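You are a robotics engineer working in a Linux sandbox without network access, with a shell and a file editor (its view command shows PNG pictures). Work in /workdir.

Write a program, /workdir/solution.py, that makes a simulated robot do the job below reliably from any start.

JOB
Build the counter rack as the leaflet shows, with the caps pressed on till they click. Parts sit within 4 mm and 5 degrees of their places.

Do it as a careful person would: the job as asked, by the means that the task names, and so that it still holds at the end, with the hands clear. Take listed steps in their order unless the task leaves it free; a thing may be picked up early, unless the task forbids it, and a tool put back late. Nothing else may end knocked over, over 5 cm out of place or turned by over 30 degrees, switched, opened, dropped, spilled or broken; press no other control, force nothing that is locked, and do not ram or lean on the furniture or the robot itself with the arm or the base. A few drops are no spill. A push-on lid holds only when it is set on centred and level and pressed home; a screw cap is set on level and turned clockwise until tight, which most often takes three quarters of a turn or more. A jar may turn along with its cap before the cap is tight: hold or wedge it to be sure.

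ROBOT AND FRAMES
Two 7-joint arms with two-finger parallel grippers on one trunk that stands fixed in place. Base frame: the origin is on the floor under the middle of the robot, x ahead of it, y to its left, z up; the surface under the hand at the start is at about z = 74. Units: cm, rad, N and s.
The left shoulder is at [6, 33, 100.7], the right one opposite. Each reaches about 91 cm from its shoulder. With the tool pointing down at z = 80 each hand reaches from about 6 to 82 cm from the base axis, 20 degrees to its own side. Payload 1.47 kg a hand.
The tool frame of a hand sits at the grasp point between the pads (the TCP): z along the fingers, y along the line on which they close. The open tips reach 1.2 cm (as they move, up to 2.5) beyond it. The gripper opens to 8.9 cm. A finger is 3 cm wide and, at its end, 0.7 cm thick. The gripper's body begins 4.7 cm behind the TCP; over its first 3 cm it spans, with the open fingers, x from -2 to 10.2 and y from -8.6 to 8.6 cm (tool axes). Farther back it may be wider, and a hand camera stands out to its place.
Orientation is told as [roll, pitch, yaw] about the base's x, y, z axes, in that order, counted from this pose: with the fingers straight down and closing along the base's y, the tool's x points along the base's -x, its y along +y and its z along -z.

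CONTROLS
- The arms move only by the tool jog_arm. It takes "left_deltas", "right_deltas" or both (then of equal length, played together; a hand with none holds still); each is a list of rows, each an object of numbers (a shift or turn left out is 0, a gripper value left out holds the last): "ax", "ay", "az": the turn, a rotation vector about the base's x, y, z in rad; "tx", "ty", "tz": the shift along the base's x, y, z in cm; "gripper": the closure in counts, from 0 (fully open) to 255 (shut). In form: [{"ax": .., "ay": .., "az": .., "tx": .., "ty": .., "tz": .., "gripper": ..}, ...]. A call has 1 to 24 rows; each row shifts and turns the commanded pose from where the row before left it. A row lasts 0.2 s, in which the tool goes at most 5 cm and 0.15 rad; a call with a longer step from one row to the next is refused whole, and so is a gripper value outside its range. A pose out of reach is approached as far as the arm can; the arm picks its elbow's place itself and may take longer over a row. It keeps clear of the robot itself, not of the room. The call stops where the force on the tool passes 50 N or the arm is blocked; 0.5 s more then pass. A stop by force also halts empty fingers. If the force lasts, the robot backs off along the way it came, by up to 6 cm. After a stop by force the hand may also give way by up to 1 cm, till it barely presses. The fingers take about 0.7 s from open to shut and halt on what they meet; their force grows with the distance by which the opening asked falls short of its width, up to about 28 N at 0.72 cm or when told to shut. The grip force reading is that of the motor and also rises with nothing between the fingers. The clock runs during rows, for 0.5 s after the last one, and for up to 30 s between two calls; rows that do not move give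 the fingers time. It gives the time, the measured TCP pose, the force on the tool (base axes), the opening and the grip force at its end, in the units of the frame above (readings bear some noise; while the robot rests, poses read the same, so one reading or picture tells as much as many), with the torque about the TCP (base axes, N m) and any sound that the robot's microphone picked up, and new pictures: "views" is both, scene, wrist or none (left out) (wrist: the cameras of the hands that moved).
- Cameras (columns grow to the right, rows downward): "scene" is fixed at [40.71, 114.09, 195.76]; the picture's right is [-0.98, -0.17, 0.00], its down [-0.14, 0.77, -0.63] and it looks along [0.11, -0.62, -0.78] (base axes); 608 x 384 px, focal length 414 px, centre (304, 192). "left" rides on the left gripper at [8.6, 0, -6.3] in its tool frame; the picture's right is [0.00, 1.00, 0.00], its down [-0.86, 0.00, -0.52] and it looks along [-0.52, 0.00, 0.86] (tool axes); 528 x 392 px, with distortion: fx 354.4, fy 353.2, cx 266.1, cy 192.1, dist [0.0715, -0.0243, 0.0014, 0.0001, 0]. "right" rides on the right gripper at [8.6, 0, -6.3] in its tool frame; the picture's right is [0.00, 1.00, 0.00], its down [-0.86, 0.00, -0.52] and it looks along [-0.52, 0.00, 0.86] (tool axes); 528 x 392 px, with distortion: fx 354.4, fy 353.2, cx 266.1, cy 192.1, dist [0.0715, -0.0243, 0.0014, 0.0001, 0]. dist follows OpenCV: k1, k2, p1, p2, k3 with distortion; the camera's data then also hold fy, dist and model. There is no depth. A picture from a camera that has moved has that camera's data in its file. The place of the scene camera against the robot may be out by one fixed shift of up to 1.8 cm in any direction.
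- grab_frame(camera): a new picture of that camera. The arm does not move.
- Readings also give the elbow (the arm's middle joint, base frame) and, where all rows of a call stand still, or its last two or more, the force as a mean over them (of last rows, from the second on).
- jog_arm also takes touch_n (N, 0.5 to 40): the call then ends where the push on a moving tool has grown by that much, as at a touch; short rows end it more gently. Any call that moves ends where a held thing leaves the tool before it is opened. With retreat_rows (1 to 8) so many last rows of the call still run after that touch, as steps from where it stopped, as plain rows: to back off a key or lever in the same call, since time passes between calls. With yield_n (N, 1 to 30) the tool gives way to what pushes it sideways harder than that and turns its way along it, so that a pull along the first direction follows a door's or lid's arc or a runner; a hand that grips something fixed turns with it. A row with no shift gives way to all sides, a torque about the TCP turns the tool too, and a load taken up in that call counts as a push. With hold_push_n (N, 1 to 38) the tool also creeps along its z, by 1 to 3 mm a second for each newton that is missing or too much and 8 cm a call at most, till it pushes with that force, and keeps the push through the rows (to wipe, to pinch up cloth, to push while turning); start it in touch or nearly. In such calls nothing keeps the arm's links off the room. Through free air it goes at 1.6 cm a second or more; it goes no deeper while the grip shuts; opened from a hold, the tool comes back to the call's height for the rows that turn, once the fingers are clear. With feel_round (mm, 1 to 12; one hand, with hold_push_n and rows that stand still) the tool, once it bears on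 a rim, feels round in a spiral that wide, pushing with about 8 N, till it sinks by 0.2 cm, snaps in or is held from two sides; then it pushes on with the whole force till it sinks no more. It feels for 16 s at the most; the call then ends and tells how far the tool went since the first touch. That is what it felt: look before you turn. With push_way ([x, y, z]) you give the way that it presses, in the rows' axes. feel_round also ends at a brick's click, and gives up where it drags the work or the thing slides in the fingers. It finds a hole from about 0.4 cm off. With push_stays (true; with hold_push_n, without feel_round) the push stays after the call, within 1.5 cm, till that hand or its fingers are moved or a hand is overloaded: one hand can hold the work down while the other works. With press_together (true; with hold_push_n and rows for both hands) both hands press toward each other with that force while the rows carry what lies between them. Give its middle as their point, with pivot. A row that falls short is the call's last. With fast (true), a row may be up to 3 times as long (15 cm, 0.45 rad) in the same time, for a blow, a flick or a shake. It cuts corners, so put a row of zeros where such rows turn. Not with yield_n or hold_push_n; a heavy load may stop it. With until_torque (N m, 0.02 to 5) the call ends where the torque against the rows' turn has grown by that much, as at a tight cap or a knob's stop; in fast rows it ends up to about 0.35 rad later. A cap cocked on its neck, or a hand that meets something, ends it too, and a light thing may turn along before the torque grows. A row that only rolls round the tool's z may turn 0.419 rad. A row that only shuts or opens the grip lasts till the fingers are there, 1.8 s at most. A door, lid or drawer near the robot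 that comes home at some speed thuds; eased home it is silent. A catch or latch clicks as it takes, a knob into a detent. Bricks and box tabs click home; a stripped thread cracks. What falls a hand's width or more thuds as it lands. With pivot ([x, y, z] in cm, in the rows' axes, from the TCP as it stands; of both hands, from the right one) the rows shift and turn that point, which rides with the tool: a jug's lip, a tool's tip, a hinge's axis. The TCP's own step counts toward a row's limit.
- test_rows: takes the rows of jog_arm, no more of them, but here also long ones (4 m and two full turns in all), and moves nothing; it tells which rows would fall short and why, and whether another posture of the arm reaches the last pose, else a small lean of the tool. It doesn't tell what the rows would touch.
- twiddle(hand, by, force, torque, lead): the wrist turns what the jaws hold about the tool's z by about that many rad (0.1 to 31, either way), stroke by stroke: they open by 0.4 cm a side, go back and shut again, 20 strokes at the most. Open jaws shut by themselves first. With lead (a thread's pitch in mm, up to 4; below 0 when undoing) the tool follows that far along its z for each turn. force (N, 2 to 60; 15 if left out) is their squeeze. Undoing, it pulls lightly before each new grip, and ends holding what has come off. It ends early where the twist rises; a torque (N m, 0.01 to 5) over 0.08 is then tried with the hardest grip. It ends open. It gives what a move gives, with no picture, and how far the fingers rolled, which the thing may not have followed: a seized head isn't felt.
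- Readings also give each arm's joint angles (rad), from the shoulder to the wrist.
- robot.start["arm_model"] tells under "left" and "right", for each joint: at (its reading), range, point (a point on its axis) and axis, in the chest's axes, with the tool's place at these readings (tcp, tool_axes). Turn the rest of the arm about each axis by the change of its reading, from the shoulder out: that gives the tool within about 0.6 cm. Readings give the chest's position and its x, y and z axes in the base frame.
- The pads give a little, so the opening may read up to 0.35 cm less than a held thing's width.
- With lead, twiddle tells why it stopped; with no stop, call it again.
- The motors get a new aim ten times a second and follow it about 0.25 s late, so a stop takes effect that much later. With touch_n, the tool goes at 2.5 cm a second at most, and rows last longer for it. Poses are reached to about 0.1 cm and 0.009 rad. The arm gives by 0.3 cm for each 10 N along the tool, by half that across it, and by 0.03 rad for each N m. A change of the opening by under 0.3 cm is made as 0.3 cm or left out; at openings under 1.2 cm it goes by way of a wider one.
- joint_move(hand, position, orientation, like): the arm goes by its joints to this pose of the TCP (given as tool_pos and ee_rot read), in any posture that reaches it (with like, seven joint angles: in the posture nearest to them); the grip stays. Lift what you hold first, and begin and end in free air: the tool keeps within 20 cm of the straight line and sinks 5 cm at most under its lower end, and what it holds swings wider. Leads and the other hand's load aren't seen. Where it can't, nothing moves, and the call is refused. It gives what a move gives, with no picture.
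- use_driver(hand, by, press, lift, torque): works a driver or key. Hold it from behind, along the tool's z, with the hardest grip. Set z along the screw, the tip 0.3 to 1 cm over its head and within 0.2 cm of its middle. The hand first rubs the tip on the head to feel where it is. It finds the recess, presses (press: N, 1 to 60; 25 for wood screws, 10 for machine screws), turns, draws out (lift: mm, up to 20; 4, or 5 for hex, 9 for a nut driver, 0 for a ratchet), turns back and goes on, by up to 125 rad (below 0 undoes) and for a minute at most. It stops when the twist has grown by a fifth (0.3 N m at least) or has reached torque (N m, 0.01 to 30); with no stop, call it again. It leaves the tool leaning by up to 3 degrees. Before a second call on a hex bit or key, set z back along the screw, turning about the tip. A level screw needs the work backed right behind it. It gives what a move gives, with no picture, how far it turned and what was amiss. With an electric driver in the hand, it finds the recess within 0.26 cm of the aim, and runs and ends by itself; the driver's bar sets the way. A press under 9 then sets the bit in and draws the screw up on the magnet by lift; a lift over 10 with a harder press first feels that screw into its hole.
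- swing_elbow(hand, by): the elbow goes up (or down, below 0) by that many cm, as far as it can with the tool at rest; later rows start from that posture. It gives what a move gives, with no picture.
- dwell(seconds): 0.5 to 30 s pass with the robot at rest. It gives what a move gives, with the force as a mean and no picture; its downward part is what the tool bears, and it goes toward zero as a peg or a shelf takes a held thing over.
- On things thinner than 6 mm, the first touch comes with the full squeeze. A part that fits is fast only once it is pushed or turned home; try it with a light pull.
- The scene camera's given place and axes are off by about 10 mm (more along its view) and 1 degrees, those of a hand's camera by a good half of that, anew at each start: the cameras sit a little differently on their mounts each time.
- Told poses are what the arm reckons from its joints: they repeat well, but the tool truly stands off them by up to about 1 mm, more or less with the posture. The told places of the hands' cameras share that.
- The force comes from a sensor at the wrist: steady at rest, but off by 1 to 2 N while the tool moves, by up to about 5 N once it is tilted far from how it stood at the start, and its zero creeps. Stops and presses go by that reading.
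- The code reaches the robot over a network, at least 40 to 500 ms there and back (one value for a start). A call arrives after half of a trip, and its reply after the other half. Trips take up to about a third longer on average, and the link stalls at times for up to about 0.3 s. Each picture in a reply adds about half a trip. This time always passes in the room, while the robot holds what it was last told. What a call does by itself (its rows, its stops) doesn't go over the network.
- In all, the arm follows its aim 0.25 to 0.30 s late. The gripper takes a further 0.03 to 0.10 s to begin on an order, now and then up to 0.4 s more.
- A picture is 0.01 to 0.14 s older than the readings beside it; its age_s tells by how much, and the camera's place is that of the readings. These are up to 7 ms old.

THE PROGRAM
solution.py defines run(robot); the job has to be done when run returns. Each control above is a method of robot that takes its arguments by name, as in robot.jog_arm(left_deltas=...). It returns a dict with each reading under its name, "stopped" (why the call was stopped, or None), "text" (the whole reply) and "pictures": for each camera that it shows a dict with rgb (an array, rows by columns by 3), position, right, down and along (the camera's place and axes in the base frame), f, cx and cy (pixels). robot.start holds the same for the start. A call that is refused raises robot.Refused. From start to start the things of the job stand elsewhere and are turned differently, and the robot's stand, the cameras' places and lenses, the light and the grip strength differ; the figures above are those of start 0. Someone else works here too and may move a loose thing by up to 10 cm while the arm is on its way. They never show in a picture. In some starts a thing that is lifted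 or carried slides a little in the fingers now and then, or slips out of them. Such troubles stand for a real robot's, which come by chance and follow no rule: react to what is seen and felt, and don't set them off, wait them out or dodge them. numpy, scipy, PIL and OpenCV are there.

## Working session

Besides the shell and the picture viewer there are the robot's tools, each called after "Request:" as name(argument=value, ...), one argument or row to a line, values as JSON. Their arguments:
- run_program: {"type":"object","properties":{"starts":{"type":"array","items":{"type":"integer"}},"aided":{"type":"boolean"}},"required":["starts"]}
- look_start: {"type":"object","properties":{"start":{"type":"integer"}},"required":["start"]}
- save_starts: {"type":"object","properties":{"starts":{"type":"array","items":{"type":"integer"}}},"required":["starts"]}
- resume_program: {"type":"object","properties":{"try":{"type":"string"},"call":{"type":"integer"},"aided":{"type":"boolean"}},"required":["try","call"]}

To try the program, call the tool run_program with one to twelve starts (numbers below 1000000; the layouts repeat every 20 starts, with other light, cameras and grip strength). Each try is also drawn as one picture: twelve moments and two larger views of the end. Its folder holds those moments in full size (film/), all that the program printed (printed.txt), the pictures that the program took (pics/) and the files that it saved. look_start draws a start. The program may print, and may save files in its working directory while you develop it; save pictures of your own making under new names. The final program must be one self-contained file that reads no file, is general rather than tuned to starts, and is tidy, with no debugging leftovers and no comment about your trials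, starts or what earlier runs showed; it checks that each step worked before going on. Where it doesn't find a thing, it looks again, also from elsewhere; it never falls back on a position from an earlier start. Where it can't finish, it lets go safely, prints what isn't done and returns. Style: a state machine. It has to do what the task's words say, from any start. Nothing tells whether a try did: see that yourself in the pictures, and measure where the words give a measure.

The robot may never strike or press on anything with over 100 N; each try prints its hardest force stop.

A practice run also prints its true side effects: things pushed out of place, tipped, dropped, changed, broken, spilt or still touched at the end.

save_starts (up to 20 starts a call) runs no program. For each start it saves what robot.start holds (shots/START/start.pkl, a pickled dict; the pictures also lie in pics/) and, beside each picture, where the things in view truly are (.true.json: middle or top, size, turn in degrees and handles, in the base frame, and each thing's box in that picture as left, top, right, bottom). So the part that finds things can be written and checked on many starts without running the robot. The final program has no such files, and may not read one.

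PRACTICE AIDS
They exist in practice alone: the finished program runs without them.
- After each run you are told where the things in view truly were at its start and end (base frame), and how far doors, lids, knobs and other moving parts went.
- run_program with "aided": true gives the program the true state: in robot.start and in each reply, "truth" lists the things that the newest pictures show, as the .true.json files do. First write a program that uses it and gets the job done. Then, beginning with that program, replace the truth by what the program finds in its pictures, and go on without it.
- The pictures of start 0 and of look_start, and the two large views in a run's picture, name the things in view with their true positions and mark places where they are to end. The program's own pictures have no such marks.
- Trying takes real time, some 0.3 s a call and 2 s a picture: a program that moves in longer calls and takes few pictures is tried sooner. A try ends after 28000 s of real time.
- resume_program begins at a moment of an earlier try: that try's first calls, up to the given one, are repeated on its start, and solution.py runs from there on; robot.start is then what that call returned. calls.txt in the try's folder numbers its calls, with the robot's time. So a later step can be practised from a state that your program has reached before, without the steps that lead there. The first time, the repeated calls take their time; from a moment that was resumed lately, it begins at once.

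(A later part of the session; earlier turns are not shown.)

```bash
cd /workdir; cat dev/src/72_skills.py dev/src/80_machine.py
```

```text
# --------------------------------------------------------------------------------------
# Skills: taking up, handing over, putting in place
# --------------------------------------------------------------------------------------

SEATED = 0.4
PRESS_FORCES = (24.0, 30.0)


def widest_opening(space, tool, width):
    """The widest opening that the hand has room for on its way to the grasp."""
    tools = np.array([backed(tool, distance) for distance in np.linspace(0, HOVER, 7)])
    openings = width + np.array([3.6, 2.8, 2.0, 1.5, FINGER_ROOM, 0.7])
    gaps = np.array([space.hand_gaps(tools, hand_solid(width + 0.7, opening)).min() for opening in openings])
    return openings[np.argmax(gaps >= min(0.5, max(gaps[-2], min(gaps[-1], 0.1)) - 0.01))]


def pinched_frame(arm, part):
    """Where the part is once the fingers have centred it; the opening tells whether they have turned it too."""
    tool = inverse(part.frame) @ arm.tool
    spins = np.arange(-45, 46, 3) * DEG if part.shape in (UPRIGHT, CAP) and abs(tool[2, 1]) < 0.1 else np.zeros(1)
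    turned_tools = pose(rotation=turn(np.outer(spins, Z))) @ tool
    widths = np.abs(turned_tools[:, :3, 1]) @ np.diff(part.shape.hull[0])[:, 0]
    return arm.tool @ inverse(turned_tools[np.argmin(np.abs(widths - arm.opening) + 0.3 * np.abs(spins))])


def grasp(arm, part, tool, width):
    """Moves in from the hover and shuts the fingers on the part."""
    opening, aim = arm.opening, part.frame @ tool
    if arm.advance(backed(aim, 0.6 * HOVER)):
        arm.advance(aim)
    if norm((arm.tool - aim)[:3, 3]) > 0.45:
        raise Setback(f"the {arm.name} hand touched something on its way to the {part.shape.name}")
    arm.set_opening(0.0)
    narrowest = min(width, np.diff(part.shape.hull[0]).min() if part.shape is not CAP else CAP_WIDTH)
    if not max(0.4 * narrowest, narrowest - 0.45) < arm.opening < width + 0.5:
        arm.set_opening(opening)
        raise Setback(f"the {arm.name} hand did not get hold of the {part.shape.name}")
    arm.hold(part, pinched_frame(arm, part))


def take_up(pick):
    _, arm, part, tool, width, joints = pick
    aim = part.frame @ tool
    go_to_start(arm, postures_along(arm, joints, [aim, raised(aim, LIFT)]))
    arm.set_opening(widest_opening(arm.cell.space(arm), aim, width))
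    sight_loose(arm, part)
    if norm((part.frame @ tool - aim)[:3, 3]) > 1.0:
        raise Lost(part, "has been shifted")
    grasp(arm, part, tool, width)
    arm.way_back = [raised(arm.aim, LIFT)]
    arm.withdraw()


def hand_over(giver, tool, width, postures):
    taker, part = giver.other, giver.load
    go_to_start(giver, [postures[0]])
    aim = part.frame @ tool
    sight_work(giver, apply(part.frame, part.shape.corners[:8]))
    if is_astray(aim, part.frame @ tool):
        raise Setback(f"the {part.shape.name} has slid in the fingers")
    taker.set_opening(width + 2.0)
    taker.travel(postures[1])
    grasp(taker, part, tool, width)
    taker.way_back = []
    giver.way_back = [backed(giver.aim, HOVER)]
    giver.let_go(2.0)
    giver.withdraw()


def is_astray(planned, needed):
    """Whether the tool would have to leave its planned pose by so much that the plan no longer holds."""
    shift, spin = difference(planned, needed)
    return norm(shift) > 2.0 or norm(spin) > 10 * DEG


class Placing:
    """Puts an arm's load into a place in the rack, while the other hand watches."""

    def __init__(self, arm, place, plan):
        self.arm, self.place, self.drop, self.part = arm, place, plan.drop, arm.load
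        arm.hold(self.part, self.part.frame @ inverse(plan.symmetry))
        self.planned = [self.carrying(step.frame) for step in self.way]
        seated = self.carrying(self.end)
        self.postures = postures_along(arm, plan.joints, [*self.planned[1:], seated, *way_out(place, seated)])

    @property
    def way(self):
        return self.place.way_in(self.place.goal())

    @property
    def end(self):
        """The frame in which the load is to be let go."""
        return raised(self.place.goal(), self.drop)

    @property
    def height(self):
        return self.part.frame[2, 3] - self.end[2, 3]

    @property
    def points(self):
        return apply(self.part.frame, self.place.key_points())

    def carrying(self, frame):
        """The tool pose that brings the load to a frame."""
        return frame @ inverse(self.arm.grip)

    def run(self, wary):
        self.bring_in(wary)
        if not self.seat():
            raise Setback(f"the {self.place.name} does not go in")
        self.release()
        self.check()
        self.arm.withdraw()

    def look(self):
        if not sight_work(self.arm, self.points, [bearer.part for bearer in self.place.bearers], self.postures):
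            raise Setback(f"the {self.arm.other.name} hand has no view of the {self.place.name}")
        self.arm.hold(self.part, self.place.confined(self.part.frame))

    def line_up(self, number):
        """Brings the load to this step of its way by sight; a large correction is looked at again."""
        for _ in range(3):
            self.look()
            aim = self.way[number].frame
            if is_astray(self.planned[number], self.carrying(aim)):
                raise Setback(f"the {self.part.shape.name} has slid in the fingers")
            off = self.place.misfit(self.part.frame, aim)
            if self.arm.jog(self.carrying(aim)) and off < 0.8:
                return
        raise Setback(f"the {self.place.name} does not line up")

    def bring_in(self, wary):
        go_to_start(self.arm, self.postures)
        for number, step in enumerate(self.way):
            if number and not self.arm.advance(self.carrying(self.way[number].frame)):
                raise Setback(f"the {self.place.name} touched something on its way in")
            if step.look or wary and not number:
                self.line_up(number)

    def seat(self):
        """Lowers the load; if it catches on the way, lifts it and lines it up anew. Tells whether it is in."""
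        arm = self.arm
        for _ in range(3):
            arm.way_back.append(arm.aim)
            arm.jog(self.carrying(raised(self.end, 0.0 if self.drop else -0.3)), step=0.3)
            if self.settle():
                return True
            arm.jog(arm.way_back.pop(), touch=15.0)
            self.line_up(-1)
        return False

    def settle(self):
        """Tells whether the lowered load is in. A long part can swivel unfelt, so it is looked at."""
        self.look()
        return self.place.misfit(self.part.frame, self.end) < SEATED + 0.05

    def release(self):
        arm = self.arm
        arm.way_back = way_out(self.place, arm.aim)[::-1]
        arm.let_go(FINGER_ROOM)
        self.place.fill(self.part)
        arm.jog(arm.way_back.pop(), touch=15.0)

    def check(self):
        """Makes sure that the part has stayed in its seat; before it is given up, it is looked at from another side."""
        views = [self.arm.look()]
        for view in itertools.islice(watch(self.arm, self.part, self.points, self.postures), 2):
            views.append(view)
            if sight_seated(self.arm.cell, self.place, views) < SEATED:
                self.place.fill(self.part)
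                return
        self.place.vacate()
        raise Lost(self.part, f"does not sit right as the {self.place.name}")


class Plugging(Placing):
    """A part that catches on the rim of its seat is felt into it."""

    loose_height = SEATED

    def settle(self):
        if self.height > self.loose_height:
            self.arm.press_down(12.0, feel_round=4)
        return self.height < self.loose_height


class Capping(Plugging):
    """A cap is only set on, as it would slide in the fingers before it clicks."""

    loose_height = CAP_DEPTH / 2

    def seat(self):
        """A cap that will not go on at all is taken to be upside down."""
        seated = super().seat()
        if not seated:
            self.arm.hold(self.part, self.part.frame @ CAP_FLIP)
        return seated


class SettingDown(Placing):
    """Sets the load down on a free spot of the table."""

    def look(self):
        sight_work(self.arm, self.points, (), self.postures)

    def settle(self):
        return self.height < 2 * SEATED

    def check(self):
        sight_loose(self.arm, self.part)


def put_in(arm, place, plan, wary=False):
    way = SettingDown if isinstance(place, Spot) else {UPRIGHT: Plugging, CAP: Capping}.get(place.shape, Placing)
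    way(arm, place, plan).run(wary)


def press_home(place, press):
    """Presses on a cap with the shut finger tips until it clicks."""
    _, arm, offset, joints = press
    cap = place.part
    go_to_start(arm, postures_along(arm, joints, [shifted(offset, cap.frame[:3, 3])]))
    arm.set_opening(0.0)
    if sight_rack(arm.cell, [arm.look()], [cap]):
        raise Lost(cap, "is no longer on its upright")
    bearing = shifted(offset, cap.frame[:3, 3])
    if not arm.advance(raised(bearing, 1.2)) or arm.advance(raised(bearing, -0.8)):
        raise Lost(cap, "was not felt where it was seen")
    for force in PRESS_FORCES:
        arm.press_down(force)
        if arm.cell.click_heard:
            place.clicked, arm.cell.click_heard = True, False
            return arm.withdraw()
    raise Setback(f"the {place.name} has not clicked")
# --------------------------------------------------------------------------------------
# The state machine
# --------------------------------------------------------------------------------------

PATIENCE, MOST_PRESSES, MOST_INSPECTIONS = 70, 6, 3


class State(Enum):
    SURVEY = auto()
    CHOOSE = auto()
    PICK = auto()
    ROUTE = auto()
    HAND_OVER = auto()
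    INSERT = auto()
    PRESS = auto()
    SET_DOWN = auto()
    RECOVER = auto()
    INSPECT = auto()
    GIVE_UP = auto()
    LET_GO = auto()
    LEAVE = auto()
    END = auto()


AFTER_TROUBLE = {State.GIVE_UP: State.LET_GO, State.LET_GO: State.LEAVE, State.LEAVE: State.END}


class Job:
    """Each state is a method that does its work and returns the next state.

    Trouble leads to RECOVER. Unrest counts the troubles since the last part went in, and makes the
    plans vary; after PATIENCE states in which no part has gone in, the job is given up.
    """

    def __init__(self, robot):
        self.cell = Cell(robot)
        self.places, self.lost, self.cleared, self.reserved, self.stranded = [], [], [], [], {}
        self.pick_plan = self.handover = self.plan = None
        self.clearing, self.unsure = False, True
        self.idle = self.unrest = self.searches = self.inspections = 0

    def run(self, state=State.SURVEY):
        while state is not State.END:
            self.idle += 1
            if self.idle == PATIENCE:
                state = State.GIVE_UP
            try:
                state = getattr(self, state.name.lower())()
            except (Setback, Lost) as trouble:
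                print(f"{state.name}: {trouble}")
                self.unrest += 1
                if isinstance(trouble, Lost):
                    self.doubt(trouble.part)
                state = AFTER_TROUBLE.get(state, State.RECOVER)

    # What the states ask about the job

    @property
    def place(self):
        """The first place that is still empty."""
        return next((place for place in self.places if not place.part), None)

    @property
    def unclicked(self):
        return [place for place in self.places if place.shape is CAP and place.part and not place.clicked]

    @property
    def to_press(self):
        return next((place for place in self.unclicked if place.presses < MOST_PRESSES), None)

    @property
    def carrier(self):
        return next((arm for arm in self.cell.arms if arm.load), None)

    def loose(self, *shapes):
        held = [arm.load for arm in self.cell.arms]
        return [part for part in self.cell.parts if part.shape in shapes and not part.done and part not in held]

    def rack_to_come(self, shape):
        """The parts that will have been added by the time that the last one of this shape is in."""
        last = max(number for number, place in enumerate(self.places) if place.shape is shape)
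        return [Part(place.shape, place.goal()) for place in self.places[:last + 1] if not place.part]

    def is_stranded(self, part):
        """Whether the growing rack would put the part out of reach."""
        if part not in self.stranded:
            gone = self.loose(UPRIGHT, part.shape) if part.shape is not CAP else self.loose(*RESTS)
            self.stranded[part] = not np.isfinite(best_pick(self.cell, part, None, gone, self.rack_to_come(part.shape)).cost)
        return self.stranded[part]

    def plan_clearing(self, part):
        """Plans to move the part to a free spot, or first another that is in its way; false if neither can be done."""
        if part in self.cleared:
            return False
        self.pick_plan, self.clearing, self.reserved = best_pick(self.cell, part, unrest=self.unrest), True, []
        if not np.isfinite(self.pick_plan.cost):
            others = [other for other in self.loose(*RESTS) if other is not part and other not in self.cleared]
            in_the_way, self.reserved = obstructions(self.cell, part, others)
            picks = (best_pick(self.cell, other, unrest=self.unrest) for other in in_the_way)
            self.pick_plan = next((pick for pick in picks if np.isfinite(pick.cost)), None)
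        return self.pick_plan is not None

    # Keeping track of the parts

    def doubt(self, part):
        """Notes that a part has to be looked for. Unless it has been dropped, it is kept clear of till then."""
        self.unsure = True
        if part.shape is not PLINTH and part not in self.lost:
            self.lost.append(part)
        for arm in self.cell.arms:
            if arm.load is part:
                arm.load = None
                self.strike_off([part])

    def strike_off(self, parts):
        self.cell.parts = [part for part in self.cell.parts if part not in parts]

    def look_about(self):
        """Pictures of the whole table and of the spots where parts were lost, taken from safely high up."""
        cell = self.cell
        for arm in cell.arms if self.places else ():
            park(arm)
        self.strike_off([part for part in self.lost if not part.done])
        cell.unseen = [UNSEEN]
        try:
            views = tour(cell, 8.0 if self.unrest else 0.0)
            for part in self.lost[-2:]:
                views += look_round(cell, part.centre if part.done else np.r_[part.centre[:2], TABLE], 3)
        finally:
            cell.unseen = []
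        return views

    def locate_rack(self, views):
        """Finds the plinth, unless it is seen where it was. Whatever is not seen to be gone from it goes with it."""
        cell = self.cell
        if not self.places:
            cell.parts.append(Part(PLINTH, find_plinth(cell, views), done=True))
            self.places = rack_places(cell.rack[0])
        elif not still_there(cell, plinth := cell.rack[0], views):
            frames = find_plinth(cell, views) @ PLINTH.symmetry
            plinth.frame = max(frames, key=lambda frame: frame[:3, 0] @ plinth.frame[:3, 0])
            self.stranded.clear()
        for place in self.places:
            if place.part:
                place.fill(place.part)
        gone = sight_rack(cell, views, [part for part in self.lost if part.done])
        self.strike_off(gone)
        for place in self.places:
            if place.part in gone:
                place.vacate()

    def adopt(self):
        """Counts as placed the parts that have been found sitting in an empty place."""
        for place in self.places:
            for part, symmetry in itertools.product(self.loose(place.shape), place.shape.symmetry):
                if not place.part and place.misfit(part.frame @ symmetry, place.goal()) < SEATED:
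                    place.fill(part)

    # The states

    def survey(self):
        cell, views = self.cell, self.look_about()
        self.locate_rack(views)
        self.strike_off([part for part in self.loose(*INVENTORY) if not still_there(cell, part, views)])
        take_stock(cell, views, self.lost)
        self.adopt()
        self.lost = [part for part in self.lost if not part.done and missing(cell, part.shape)]
        unfound = [shape.name for shape in INVENTORY if missing(cell, shape)]
        self.searches = self.searches + 1 if unfound else 0
        if self.searches % 3:
            raise Setback(f"not yet found: {', '.join(unfound)}")
        self.unsure = False
        for arm in cell.arms:
            arm.camera.doubt = 0.03
        return State.ROUTE if self.carrier else State.CHOOSE

    def choose(self):
        cell, place = self.cell, self.place
        if self.to_press:
            return State.PRESS
        if not place:
            return State.INSPECT
        candidates = self.loose(place.shape)
        if not candidates:
            return State.SURVEY if self.searches < 6 else State.GIVE_UP
        stranded = sorted(filter(self.is_stranded, self.loose(*RESTS)), key=lambda part: part in candidates)
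        urgent = [stranded.pop()] if stranded and stranded[-1] in candidates else []
        if any(self.plan_clearing(part) for part in stranded):
            return State.PICK
        onward = onward_costs(cell, place)
        if not any(np.isfinite(costs).any() for costs in onward.values()):
            near_by = sorted(self.loose(*RESTS), key=lambda part: norm(part.centre - place.goal()[:3, 3]))
            if any(self.plan_clearing(part) for part in near_by):
                return State.PICK
            raise Setback(f"there is no way in for the {place.name}")
        for parts in (urgent, candidates):
            picks = [best_pick(cell, part, onward, unrest=self.unrest) for part in parts]
            if any(np.isfinite(pick.cost) for pick in picks):
                self.pick_plan, self.clearing, self.reserved = min(picks, key=lambda pick: pick.cost), False, []
                return State.PICK
            if any(self.plan_clearing(part) for part in parts):
                return State.PICK
        raise Lost(candidates[0], "is out of reach")

    def pick(self):
        take_up(self.pick_plan)
        self.stranded.pop(self.pick_plan.part, None)
        self.cleared += [self.pick_plan.part] * self.clearing
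        return State.ROUTE

    def route(self):
        arm = self.carrier
        if self.clearing or arm.load.shape is not self.place.shape:
            return State.SET_DOWN
        self.plan = plan_placing(arm, [self.place])[0]
        direct = np.inf if is_askew(arm) else self.plan.cost
        if direct > HANDOVER_COST + 3.0 and arm.load.shape in (UPRIGHT, BEAM):
            self.handover = plan_handover(arm, onward_costs(self.cell, self.place), direct - 2.0, self.unrest)
            if self.handover:
                return State.HAND_OVER
        return State.INSERT if np.isfinite(direct) else State.SET_DOWN

    def hand_over(self):
        hand_over(self.carrier, *self.handover[1:])
        return State.ROUTE

    def insert(self):
        place, self.cell.click_heard = self.place, False
        put_in(self.carrier, place, self.plan, wary=self.unrest > 0)
        print(f"The {place.name} is in.")
        self.idle, self.unrest, self.cleared = 0, 0, []
        return State.CHOOSE

    def press(self):
        place = self.to_press
        place.presses += 1
        plan = plan_press(self.cell, place.part, self.unrest)
        if not np.isfinite(plan.cost):
            raise Setback(f"the {place.name} cannot be pressed")
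        press_home(place, plan)
        print(f"The {place.name} has clicked.")
        self.idle = self.unrest = 0
        return State.CHOOSE

    def set_down(self):
        arm = self.carrier
        shape = arm.load.shape
        onward = onward_costs(self.cell, self.place) if shape is self.place.shape and not self.clearing else None
        put_in(arm, *plan_set_down(arm, self.rack_to_come(shape), onward, self.reserved))
        return State.CHOOSE

    def recover(self):
        for arm in self.cell.arms:
            arm.withdraw()
        self.unsure |= self.unrest % 3 == 0
        self.clearing ^= self.unrest % 4 == 0
        return State.SURVEY if self.unsure else State.ROUTE if self.carrier else State.CHOOSE

    def inspect(self):
        """Looks the finished rack over from all round."""
        cell = self.cell
        self.inspections += 1
        views = look_round(cell, cell.rack[0].centre + 14 * Z, 4, elevations=(30, 65))
        gone = sight_rack(cell, views, cell.rack)
        if gone and self.inspections < MOST_INSPECTIONS:
            raise Lost(gone[-1], "is not to be seen in the rack")
        faults = [f"the {place.name} does not seem to sit right" for place in self.places
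                  if place.part in gone or place.misfit(place.part.frame, place.goal()) > SEATED]
        faults += [f"the {place.name} has not clicked" for place in self.unclicked]
        print(f"Not done: {', '.join(faults)}." if faults else "The rack is built.")
        return State.LEAVE

    def give_up(self):
        undone = [place.name for place in self.places if not place.part or place in self.unclicked]
        print(f"Not done: {', '.join(undone or ['the last look' if self.places else 'the whole rack'])}.")
        for arm in self.cell.arms:
            arm.withdraw()
        if self.carrier:
            put_in(self.carrier, *plan_set_down(self.carrier))
        return State.LEAVE

    def let_go(self):
        """Where the load cannot be taken to a free spot, it is lowered onto what is below."""
        for arm in self.cell.arms:
            arm.withdraw()
            if arm.load:
                arm.advance(raised(arm.aim, TABLE - arm.tool[2, 3]))
                arm.let_go(FINGER_ROOM)
                arm.withdraw()
        return State.LEAVE

    def leave(self):
        for arm in self.cell.arms:
            arm.withdraw()
            park(arm)
        return State.END


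def run(robot):
    Job(robot).run()
```

```bash
cd /workdir; cat dev/src/30_parts.py dev/src/45_fit.py
```

```text
# --------------------------------------------------------------------------------------
# The parts, as unions of boxes
# --------------------------------------------------------------------------------------

TABLE = 74.0
BLUE, DARK, WOOD, LIGHT, COOL = range(5)
CORNERS = np.array(list(itertools.product((-1.0, 1.0), repeat=3)))


def span(x, y, z):
    """A box from its extent along each axis: a (low, high) pair, or a width about zero."""
    return [(-v / 2, v / 2) if np.isscalar(v) else (min(v), max(v)) for v in (x, y, z)]


def walls(outer, inner, z, centre=(0.0, 0.0)):
    """Four boxes round a rectangular opening."""
    (ox, oy), (ix, iy) = np.broadcast_to(outer, 2) / 2, np.broadcast_to(inner, 2) / 2
    boxes = [span((s * ix, s * ox), 2 * oy, z) for s in (-1, 1)] + [span(2 * ix, (s * iy, s * oy), z) for s in (-1, 1)]
    return list(np.array(boxes) + np.array([*centre, 0.0])[:, None])


def box_corners(boxes):
    return boxes.mean(2)[:, None] + CORNERS * np.diff(boxes)[:, None, :, 0] / 2


def box_edges(box):
    """Points along each edge, the normals of its two faces and, for points meant for near views alone, their spacing."""
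    for axis, sides in itertools.product(range(3), np.ndindex(2, 2)):
        length = box[axis, 1] - box[axis, 0]
        if length > 0.45:
            count = 3 * int(np.clip(round(2.2 * math.sqrt(length) + 0.3 * length), 2, 18))
            line, faces = np.empty((count, 3)), np.zeros((2, 3))
            line[:, axis] = box[axis, 0] + length * (np.arange(count) + 0.5) / count
            for k, side in enumerate(sides):
                other = (axis + 1 + k) % 3
                line[:, other], faces[k, other] = box[other, side], 2 * side - 1
            yield line, faces, np.where(np.arange(count) % 3 == 1, np.inf, length / count)


def quarter_turns(*axes_and_counts):
    """Rotations by so many quarter turns about each axis."""
    return [turn(axis * count * math.pi / 2) for axis, counts in axes_and_counts for count in counts]


class Shape:
    """Boxes to look at, coarser boxes to keep clear of, and sample points on the edges.

    Turns in symmetry leave the shape as it is; turns in alike leave it much the same to look at.
    """

    def __init__(self, name, colour, boxes, hull=None, bevel=0.0, slots=(), hollow=None, symmetry=(), alike=()):
        self.name, self.colour, self.bevel = name, colour, bevel
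        self.boxes = np.array(boxes, float)
        self.hull = self.boxes if hull is None else np.array(hull, float)
        self.bounds = np.stack([self.boxes[:, :, 0].min(0), self.boxes[:, :, 1].max(0)], -1)
        self.middle = Z * self.bounds[2].mean()
        self.corners = box_corners(self.hull).reshape(-1, 3)
        self.symmetry, self.alike = ([pose(self.middle - rotation @ self.middle, rotation) for rotation in (np.eye(3), *turns)]
                                     for turns in (symmetry, alike))
        samples = [*self.edge_samples(), *self.crease_samples(hollow), *self.slot_samples(slots)]
        self.points, self.normals, self.owner, self.spacing = (np.array(column) for column in zip(*samples))
        self.printed = self.owner < 0
        self.tangents = cross(self.normals[:, 0], self.normals[:, 1])

    def contains(self, points):
        inside = (points[:, None] > self.boxes[..., 0]) & (points[:, None] < self.boxes[..., 1])
        return inside.all(2).any(1)

    def edge_samples(self):
        """Points on the outward edges of the union, with the normals of the two faces there."""
        for number, box in enumerate(self.boxes):
            for line, faces, spacings in box_edges(box):
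                probes = [faces[0] + faces[1], faces[0] - faces[1], faces[1] - faces[0]]
                for k in np.nonzero(~np.any([self.contains(line + 0.02 * probe) for probe in probes], 0))[0]:
                    yield line[k], faces, number, spacings[k]

    @staticmethod
    def crease_samples(hollow):
        """Points on the inward edges of a hollow that is open at the top."""
        for line, faces, spacings in box_edges(np.array(hollow)) if hollow else ():
            if faces[:, 2].max() < 1:
                yield from ((point, -faces, 0, spacing) for point, spacing in zip(line, spacings))

    def resting(self, frame, height):
        """The frame, raised or lowered until the shape's lowest corner is at the height."""
        return shifted(frame, Z * (height - apply(frame, self.corners)[:, 2].min()))

    @staticmethod
    def slot_samples(slots):
        """Points round the dark slots, with the face's normal and the way out of the slot."""
        for centre, way in itertools.product(slots, (X, -X, Z, -Z)):
            yield centre + way * (0.2, 0, 0.5), np.array([Y * np.sign(centre[1]), way]), -1, np.inf


HALF_TURNS = quarter_turns((Z, [2]))

PLATE, SOCKET_TOP = 1.2, 3.8
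SOCKETS = [(x, y) for x in (-13.5, 13.5) for y in (-6.5, 6.5)]
PLINTH = Shape(
    "plinth", DARK,
    [span(32, 18, (0, PLATE))]
    + [b for s in SOCKETS for b in walls(2.9, 2.1, (PLATE, 3.55), s) + walls(2.9, 2.5, (3.55, SOCKET_TOP), s)],
    hull=[span(32, 18, (0, PLATE))] + [span((x - 1.45, x + 1.45), (y - 1.45, y + 1.45), (PLATE, SOCKET_TOP))
                                       for x, y in SOCKETS],
    bevel=0.04, symmetry=HALF_TURNS)

POST, POST_HEIGHT = 2.0, 21.5
POCKET_FLOORS, POCKET_DEPTH = (5.1, 15.6), 2.8
UPRIGHT = Shape(
    "upright", LIGHT,
    [span(POST, POST, (0, POST_HEIGHT - 0.15)), span(1.7, 1.7, (POST_HEIGHT - 0.15, POST_HEIGHT))]
    + [span((1, 2.4), 0.86, (z - 0.5, z)) for z in POCKET_FLOORS]
    + [span((1, 2.4), (s * 0.43, s * 0.84), (z - 0.5, z + 2.55)) for z in POCKET_FLOORS for s in (-1, 1)]
    + [span((1, 2.2), (s * 0.68, s * 0.84), (z + 2.55, z + POCKET_DEPTH)) for z in POCKET_FLOORS for s in (-1, 1)],
    hull=[span(POST, POST, (0, POST_HEIGHT))] + [span((1, 2.4), 1.7, (z - 0.5, z + POCKET_DEPTH)) for z in POCKET_FLOORS],
    slots=[np.array([x, y, 4.6 + 2.7 * k]) for x in (-0.37, 0.37) for y in (-1, 1) for k in range(6)],
    alike=quarter_turns((Z, [1, 2, 3]), (X, [2]), (Y, [2]), (unit(X + Y), [2]), (unit(X - Y), [2])))

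TONGUE_DROP, BEAM_TOP = 0.9, 1.1
BEAM = Shape(
    "beam", BLUE,
    [span(21.95, 1.4, 2 * BEAM_TOP)] + [span((s * 10.975, s * 12.4), 0.8, (-TONGUE_DROP, BEAM_TOP)) for s in (-1, 1)],
    bevel=0.04, symmetry=HALF_TURNS, alike=quarter_turns((X, [1, 2, 3])))

RIB, DECK_TOP = 0.7, 2.8
DECK_TRAY = [span(21.6, 14.4, (RIB, RIB + 0.3))] + walls((21.6, 14.4), (21.0, 13.8), (RIB + 0.3, DECK_TOP))
DECK = Shape(
    "deck", COOL, DECK_TRAY + [span(20, (s * 5.25, s * 5.65), (0, RIB)) for s in (-1, 1)],
    hull=DECK_TRAY + [span(20, 11.3, (0, RIB))], hollow=span(21.0, 13.8, (RIB + 0.3, DECK_TOP)), bevel=0.12,
    symmetry=HALF_TURNS)

CAP_WIDTH, CAP_HEIGHT, CAP_DEPTH = 2.7, 1.8, 1.3
CAP = Shape(
    "cap", DARK,
    [span(CAP_WIDTH, CAP_WIDTH, (CAP_DEPTH, CAP_HEIGHT))] + walls(CAP_WIDTH, 2.1, (0, CAP_DEPTH)),
    hull=[span(CAP_WIDTH, CAP_WIDTH, (0, CAP_HEIGHT))], bevel=0.08,
    symmetry=quarter_turns((Z, [1, 2, 3])), alike=quarter_turns((X, [1, 2, 3]), (Y, [1, 3])))
CAP_FLIP = pose(CAP_HEIGHT * Z, turn(math.pi * X))

HOLDER_CUPS = (-9.6, -3.2, 3.2, 9.6)
HOLDER = Shape(
    "holder", WOOD,
    [span(25, 7, (0, 0.7))] + [b for x in HOLDER_CUPS for b in walls(3.8, 2.3, (0.7, 3), (x, 0))],
    hull=[span(25, 7, (0, 0.7))] + [span((x - 1.9, x + 1.9), 3.8, (0.7, 3)) for x in HOLDER_CUPS], symmetry=HALF_TURNS)

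LEAFLET_LEAN = turn(-54 * DEG * Y)
LEAFLET = Shape(
    "leaflet", LIGHT, [span(12, 42, 0.3)],
    hull=[span((-6, 27), 42.4, 0.3), span((1, 9), 42.4, (-8, 0)), span((9, 27), 42.4, (-12, 0))])

BAR = Shape("bar", LIGHT, [span(POST, POST, (0, POST_HEIGHT))])


class Part:
    """A thing in the room, where it is believed to be."""

    def __init__(self, shape, frame, done=False):
        self.shape, self.frame, self.done = shape, frame, done

    @property
    def level(self):
        """Whether it rests squarely on the table."""
        return np.abs(self.frame[2, :3]).max() > 0.99999 and abs(apply(self.frame, self.shape.corners)[:, 2].min() - TABLE) < 0.01

    @property
    def centre(self):
        return apply(self.frame, self.shape.middle)

    @property
    def blocker(self):
        return self.frame, self.shape.hull
# --------------------------------------------------------------------------------------
# Fitting a part's edges to pictures
# --------------------------------------------------------------------------------------

Trace = namedtuple("Trace", "index points slopes offsets weights outline")
Fit = namedtuple("Fit", "frame support count")

COLOUR_AXES = np.array([[0.33, 0.34, 0.33], [-1.0, 2.0, -1.0], [-0.6, 0.0, 0.6]], np.float32).T
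PROFILE_STEP, SAMPLE_PIXELS = 0.5, 5.0
CANDIDATES = 4
TELLING_CONTRAST = {BLUE: 0.11, DARK: 0.11, WOOD: 0.11, LIGHT: 0.11, COOL: 0.06}


def visible_edges(lens, shape, frame, blockers):
    """The edge samples that a camera sees: their numbers, places and outward ways, and which are on the outline."""
    points = apply(frame, shape.points)
    rays = lens.frame[:3, 3] - points
    index = np.nonzero(shape.spacing * lens.focal[0] > SAMPLE_PIXELS * norm(rays))[0]
    points, normals, rays, printed = points[index], shape.normals[index] @ frame[:3, :3].T, unit(rays[index]), shape.printed[index]
    facing = dot(normals, rays[:, None])
    facing[printed] = facing[printed, :1] - 0.15
    seen = (facing.max(1) > 0.1) & lens.holds(lens.project(points), 4)
    index, points, normals, rays, facing = (column[seen] for column in (index, points, normals, rays, facing))
    corner = normals.sum(1)
    free = lens.unblocked(points + 0.03 * corner, [(frame, shape.boxes), *blockers])
    outline = facing.min(1) < 0.0
    outward = unit(cross(cross(normals[:, 0], normals[:, 1]), rays))
    outward *= np.where(dot(outward, np.where(shape.printed[index, None], normals[:, 1], corner)) < 0, -1, 1)[:, None]
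    bulge = np.where(outline[:, None], outward, corner / math.sqrt(2))
    points = points + shape.bevel * (bulge - corner)
    back, eye, tested = inverse(frame), lens.frame[:3, 3], free & outline
    outline[tested] = ~pierces(apply(back, eye), apply(back, 3 * (points + 0.1 * outward)[tested] - 2 * eye), shape.boxes)
    return index[free], points[free], outward[free], outline[free]


def trace(view, shape, frame, blockers, reach):
    """Looks across each visible edge of the model for edges in the picture, up to reach pixels off."""
    index, points, outward, outline = visible_edges(view, shape, frame, blockers)
    if not len(index):
        return None
    pixels = view.project(points)
    gradients = (view.project(points[:, None] + 0.01 * np.eye(3)) - pixels[:, None]) / 0.01
    along = unit(np.einsum("ni,nij->nj", shape.tangents[index] @ frame[:3, :3].T, gradients))
    across = along[:, ::-1] * (1, -1)
    slopes = np.einsum("nij,nj->ni", gradients, across)
    sign = np.where(dot(slopes, outward) < 0, -1, 1)[:, None]
    across, slopes = across * sign, slopes * sign

    steps = np.arange(-reach - 2, reach + 2.01, PROFILE_STEP)
    line = pixels[:, None] + steps[:, None] * across[:, None]
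    profile = sum(sample(view.rgb, line + shift * along[:, None]) for shift in (-1.6, -0.5, 0.5, 1.6)) / 4 @ COLOUR_AXES
    profile[..., 1:] = cv2.blur(np.ascontiguousarray(profile[..., 1:]), (3, 1)) * 0.6
    change = norm(profile[:, 4:] + profile[:, 3:-1] - profile[:, 1:-3] - profile[:, :-4])
    level = profile[:, 2:-2, 0] + 25
    before, peak, after = change[:, :-2], change[:, 1:-1], change[:, 2:]
    contrast = np.where((peak > before) & (peak >= after) & view.holds(line[:, 3:-3], 1), peak / level[:, 1:-1], 0)
    best = np.argsort(-contrast, 1)[:, :CANDIDATES]
    before, peak, after, contrast = (np.take_along_axis(v, best, 1) for v in (before, peak, after, contrast))
    offsets = steps[3:-3][best] + PROFILE_STEP * np.clip((after - before) / (4 * peak - 2 * (before + after) + 1e-6), -1, 1)

    own = view.classes[shape.colour]
    inner, outer = (sample(own, pixels[:, None] + (offsets + side)[..., None] * across[:, None]) for side in (-1.6, 1.8))
    likeness = np.where(outline[:, None], (0.15 + 0.85 * inner) * (1 - 0.35 * outer), 0.08 + 0.62 * inner * outer)
    brightening = np.take_along_axis(profile[:, 5:-1, 0] - profile[:, 1:-5, 0], best, 1) > 0
    likeness = np.where(shape.printed[index, None], brightening * ramp(contrast, 0.1, 0.3), likeness)
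    weights = contrast ** 2 / (contrast ** 2 + TELLING_CONTRAST[shape.colour] ** 2) * likeness
    return Trace(index, points, slopes, offsets, weights, outline)


def motion_slopes(found, centre):
    """Pixels of edge shift for each unit of shift of the part and of turn about the centre."""
    return np.hstack([found.slopes, cross(found.points - centre, found.slopes)])


def associate(offsets, weights, predicted, blur):
    """Soft choice among the picture's edges: for each sample its weight, aim and degree of match."""
    match = weights * np.exp(-0.5 * ((offsets - predicted[..., None]) / blur) ** 2)
    total = match.sum(-1)
    return total / (total + 0.12), (match * offsets).sum(-1) / (total + 1e-12), match.max(-1)


def moved(frame, step, centre):
    return shifted(turned(frame, step[3:], centre), step[:3])


def on_table(shift, spin):
    """The ways in which a thing that rests on a level surface can be off."""
    return np.diag([shift, shift, 0, 0, 0, spin])[:, [0, 1, 5]]


def any_way(shift, spin):
    return np.diag([shift] * 3 + [spin] * 3)


def fit_pose(views, shape, frame, freedom, blockers=(), reaches=(8, 3), centre=None, starts=24):
    """Moves the model onto the pictures' edges.

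    The columns of freedom are the ways in which the pose may be off, each as long as is to be
    expected. The result tells how well the edges match and how many of them are in sight.
    """
    centre = apply(frame, shape.middle) if centre is None else centre
    random = np.random.default_rng(0)
    size = freedom.shape[1]
    state, result = np.zeros(size), Fit(frame, 0.0, 0)
    for number, reach in enumerate(reaches):
        now = moved(frame, freedom @ state, centre)
        found = [t for t in (trace(view, shape, now, blockers, reach) for view in views) if t]
        if sum(len(t.index) for t in found) < 8:
            return Fit(now, 0.0, 0)
        slopes = np.vstack([motion_slopes(t, centre + (freedom @ state)[:3]) for t in found]) @ freedom
        offsets, weights = np.vstack([t.offsets for t in found]), np.vstack([t.weights for t in found])
        telling = np.concatenate([np.where(t.outline | shape.printed[t.index], 1.0, 0.2) for t in found])
        products = (slopes[:, :, None] * slopes[:, None]).reshape(len(slopes), -1)
        steps = random.normal(size=(starts if number == 0 else max(1, starts // 4), size))
        steps *= np.minimum(1, 0.5 * reach / (np.abs(steps @ slopes.T).mean(1, keepdims=True) + 1e-9))
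        steps[0] = 0
        for blur in np.geomspace(max(0.3 * reach, 0.9), 0.7, 9 if reach > 3 else 5):
            share, aim, _ = associate(offsets, weights, steps @ slopes.T, blur)
            share /= (1.5 * blur) ** 2
            information = (share @ products).reshape(-1, size, size) + np.eye(size)
            steps = np.linalg.solve(information, ((share * aim) @ slopes - state)[..., None])[..., 0]
        match = associate(offsets, weights, steps @ slopes.T, 0.8)[2]
        best = np.argmax(match.sum(1) - 0.4 * dot(steps + state, steps + state))
        state = state + steps[best]
        result = Fit(moved(frame, freedom @ state, centre), match[best] @ telling / telling.sum(), telling.sum())
    return result


Unknown = namedtuple("Unknown", "parts freedom centre")
MOUNTING_ERROR = np.diag([0.5, 0.5, 0.8, 0.008, 0.008, 0.008])


def adjust(views, unknowns, scenery, reaches, wobble=0.05, mounting=False):
    """Refines the poses of several parts together with the pictures' own small errors.

    Each unknown moves its parts as one. With mounting, the cameras' mountings are refined too.
    """
    cameras = list(dict.fromkeys(view.camera for view in views))
    freedoms = ([camera.doubt * mounting * MOUNTING_ERROR for camera in cameras] + [any_way(wobble, 0.024 * wobble)] * len(views)
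                + [unknown.freedom for unknown in unknowns])
    ends = np.cumsum([freedom.shape[1] for freedom in freedoms])
    columns = np.split(np.arange(ends[-1]), ends[:-1])
    first_view, first_unknown = len(cameras), len(cameras) + len(views)
    parts = list(dict.fromkeys(part for unknown in unknowns for part in unknown.parts))
    everything = list(dict.fromkeys([*parts, *scenery]))
    state = np.zeros(ends[-1])
    for reach in reaches:
        blocks = []
        for (number, view), part in itertools.product(enumerate(views, first_view), parts):
            found = trace(view, part.shape, part.frame, [other.blocker for other in everything if other is not part], reach)
            if found:
                eye = -motion_slopes(found, view.frame[:3, 3]) @ np.kron(np.eye(2), view.frame[:3, :3])
                motions = {cameras.index(view.camera): eye, number: eye}
                motions.update((k, motion_slopes(found, unknown.centre))
                               for k, unknown in enumerate(unknowns, first_unknown) if part in unknown.parts)
                blocks.append((np.concatenate([columns[k] for k in motions]),
                               np.hstack([motion @ freedoms[k] for k, motion in motions.items()]), found))
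        step = np.zeros_like(state)
        for blur in np.geomspace(max(0.4 * reach, 0.9), 0.7, 7):
            information, pull = np.eye(len(state)), -state
            for used, slopes, found in blocks:
                share, aim, _ = associate(found.offsets, found.weights, slopes @ step[used], blur)
                weighted = slopes.T * share / (1.5 * blur) ** 2
                information[np.ix_(used, used)] += weighted @ slopes
                pull[used] += weighted @ aim
            step = np.linalg.solve(information, pull)
        state = state + step
        changes = [freedom @ step[used] for freedom, used in zip(freedoms, columns)]
        for owner, change in zip([*cameras, *views], changes):
            owner.error = owner.error @ pose(change[:3], turn(change[3:]))
        for unknown, change in zip(unknowns, changes[first_unknown:]):
            for part in unknown.parts:
                part.frame = moved(part.frame, change, unknown.centre)


def calibrate(views, parts, scenery, reaches):
    """Refines the cameras' mountings on parts that rest on the table."""
    adjust(views, [Unknown([part], on_table(1.0, 0.03), part.centre) for part in parts], scenery, reaches, mounting=True)
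```

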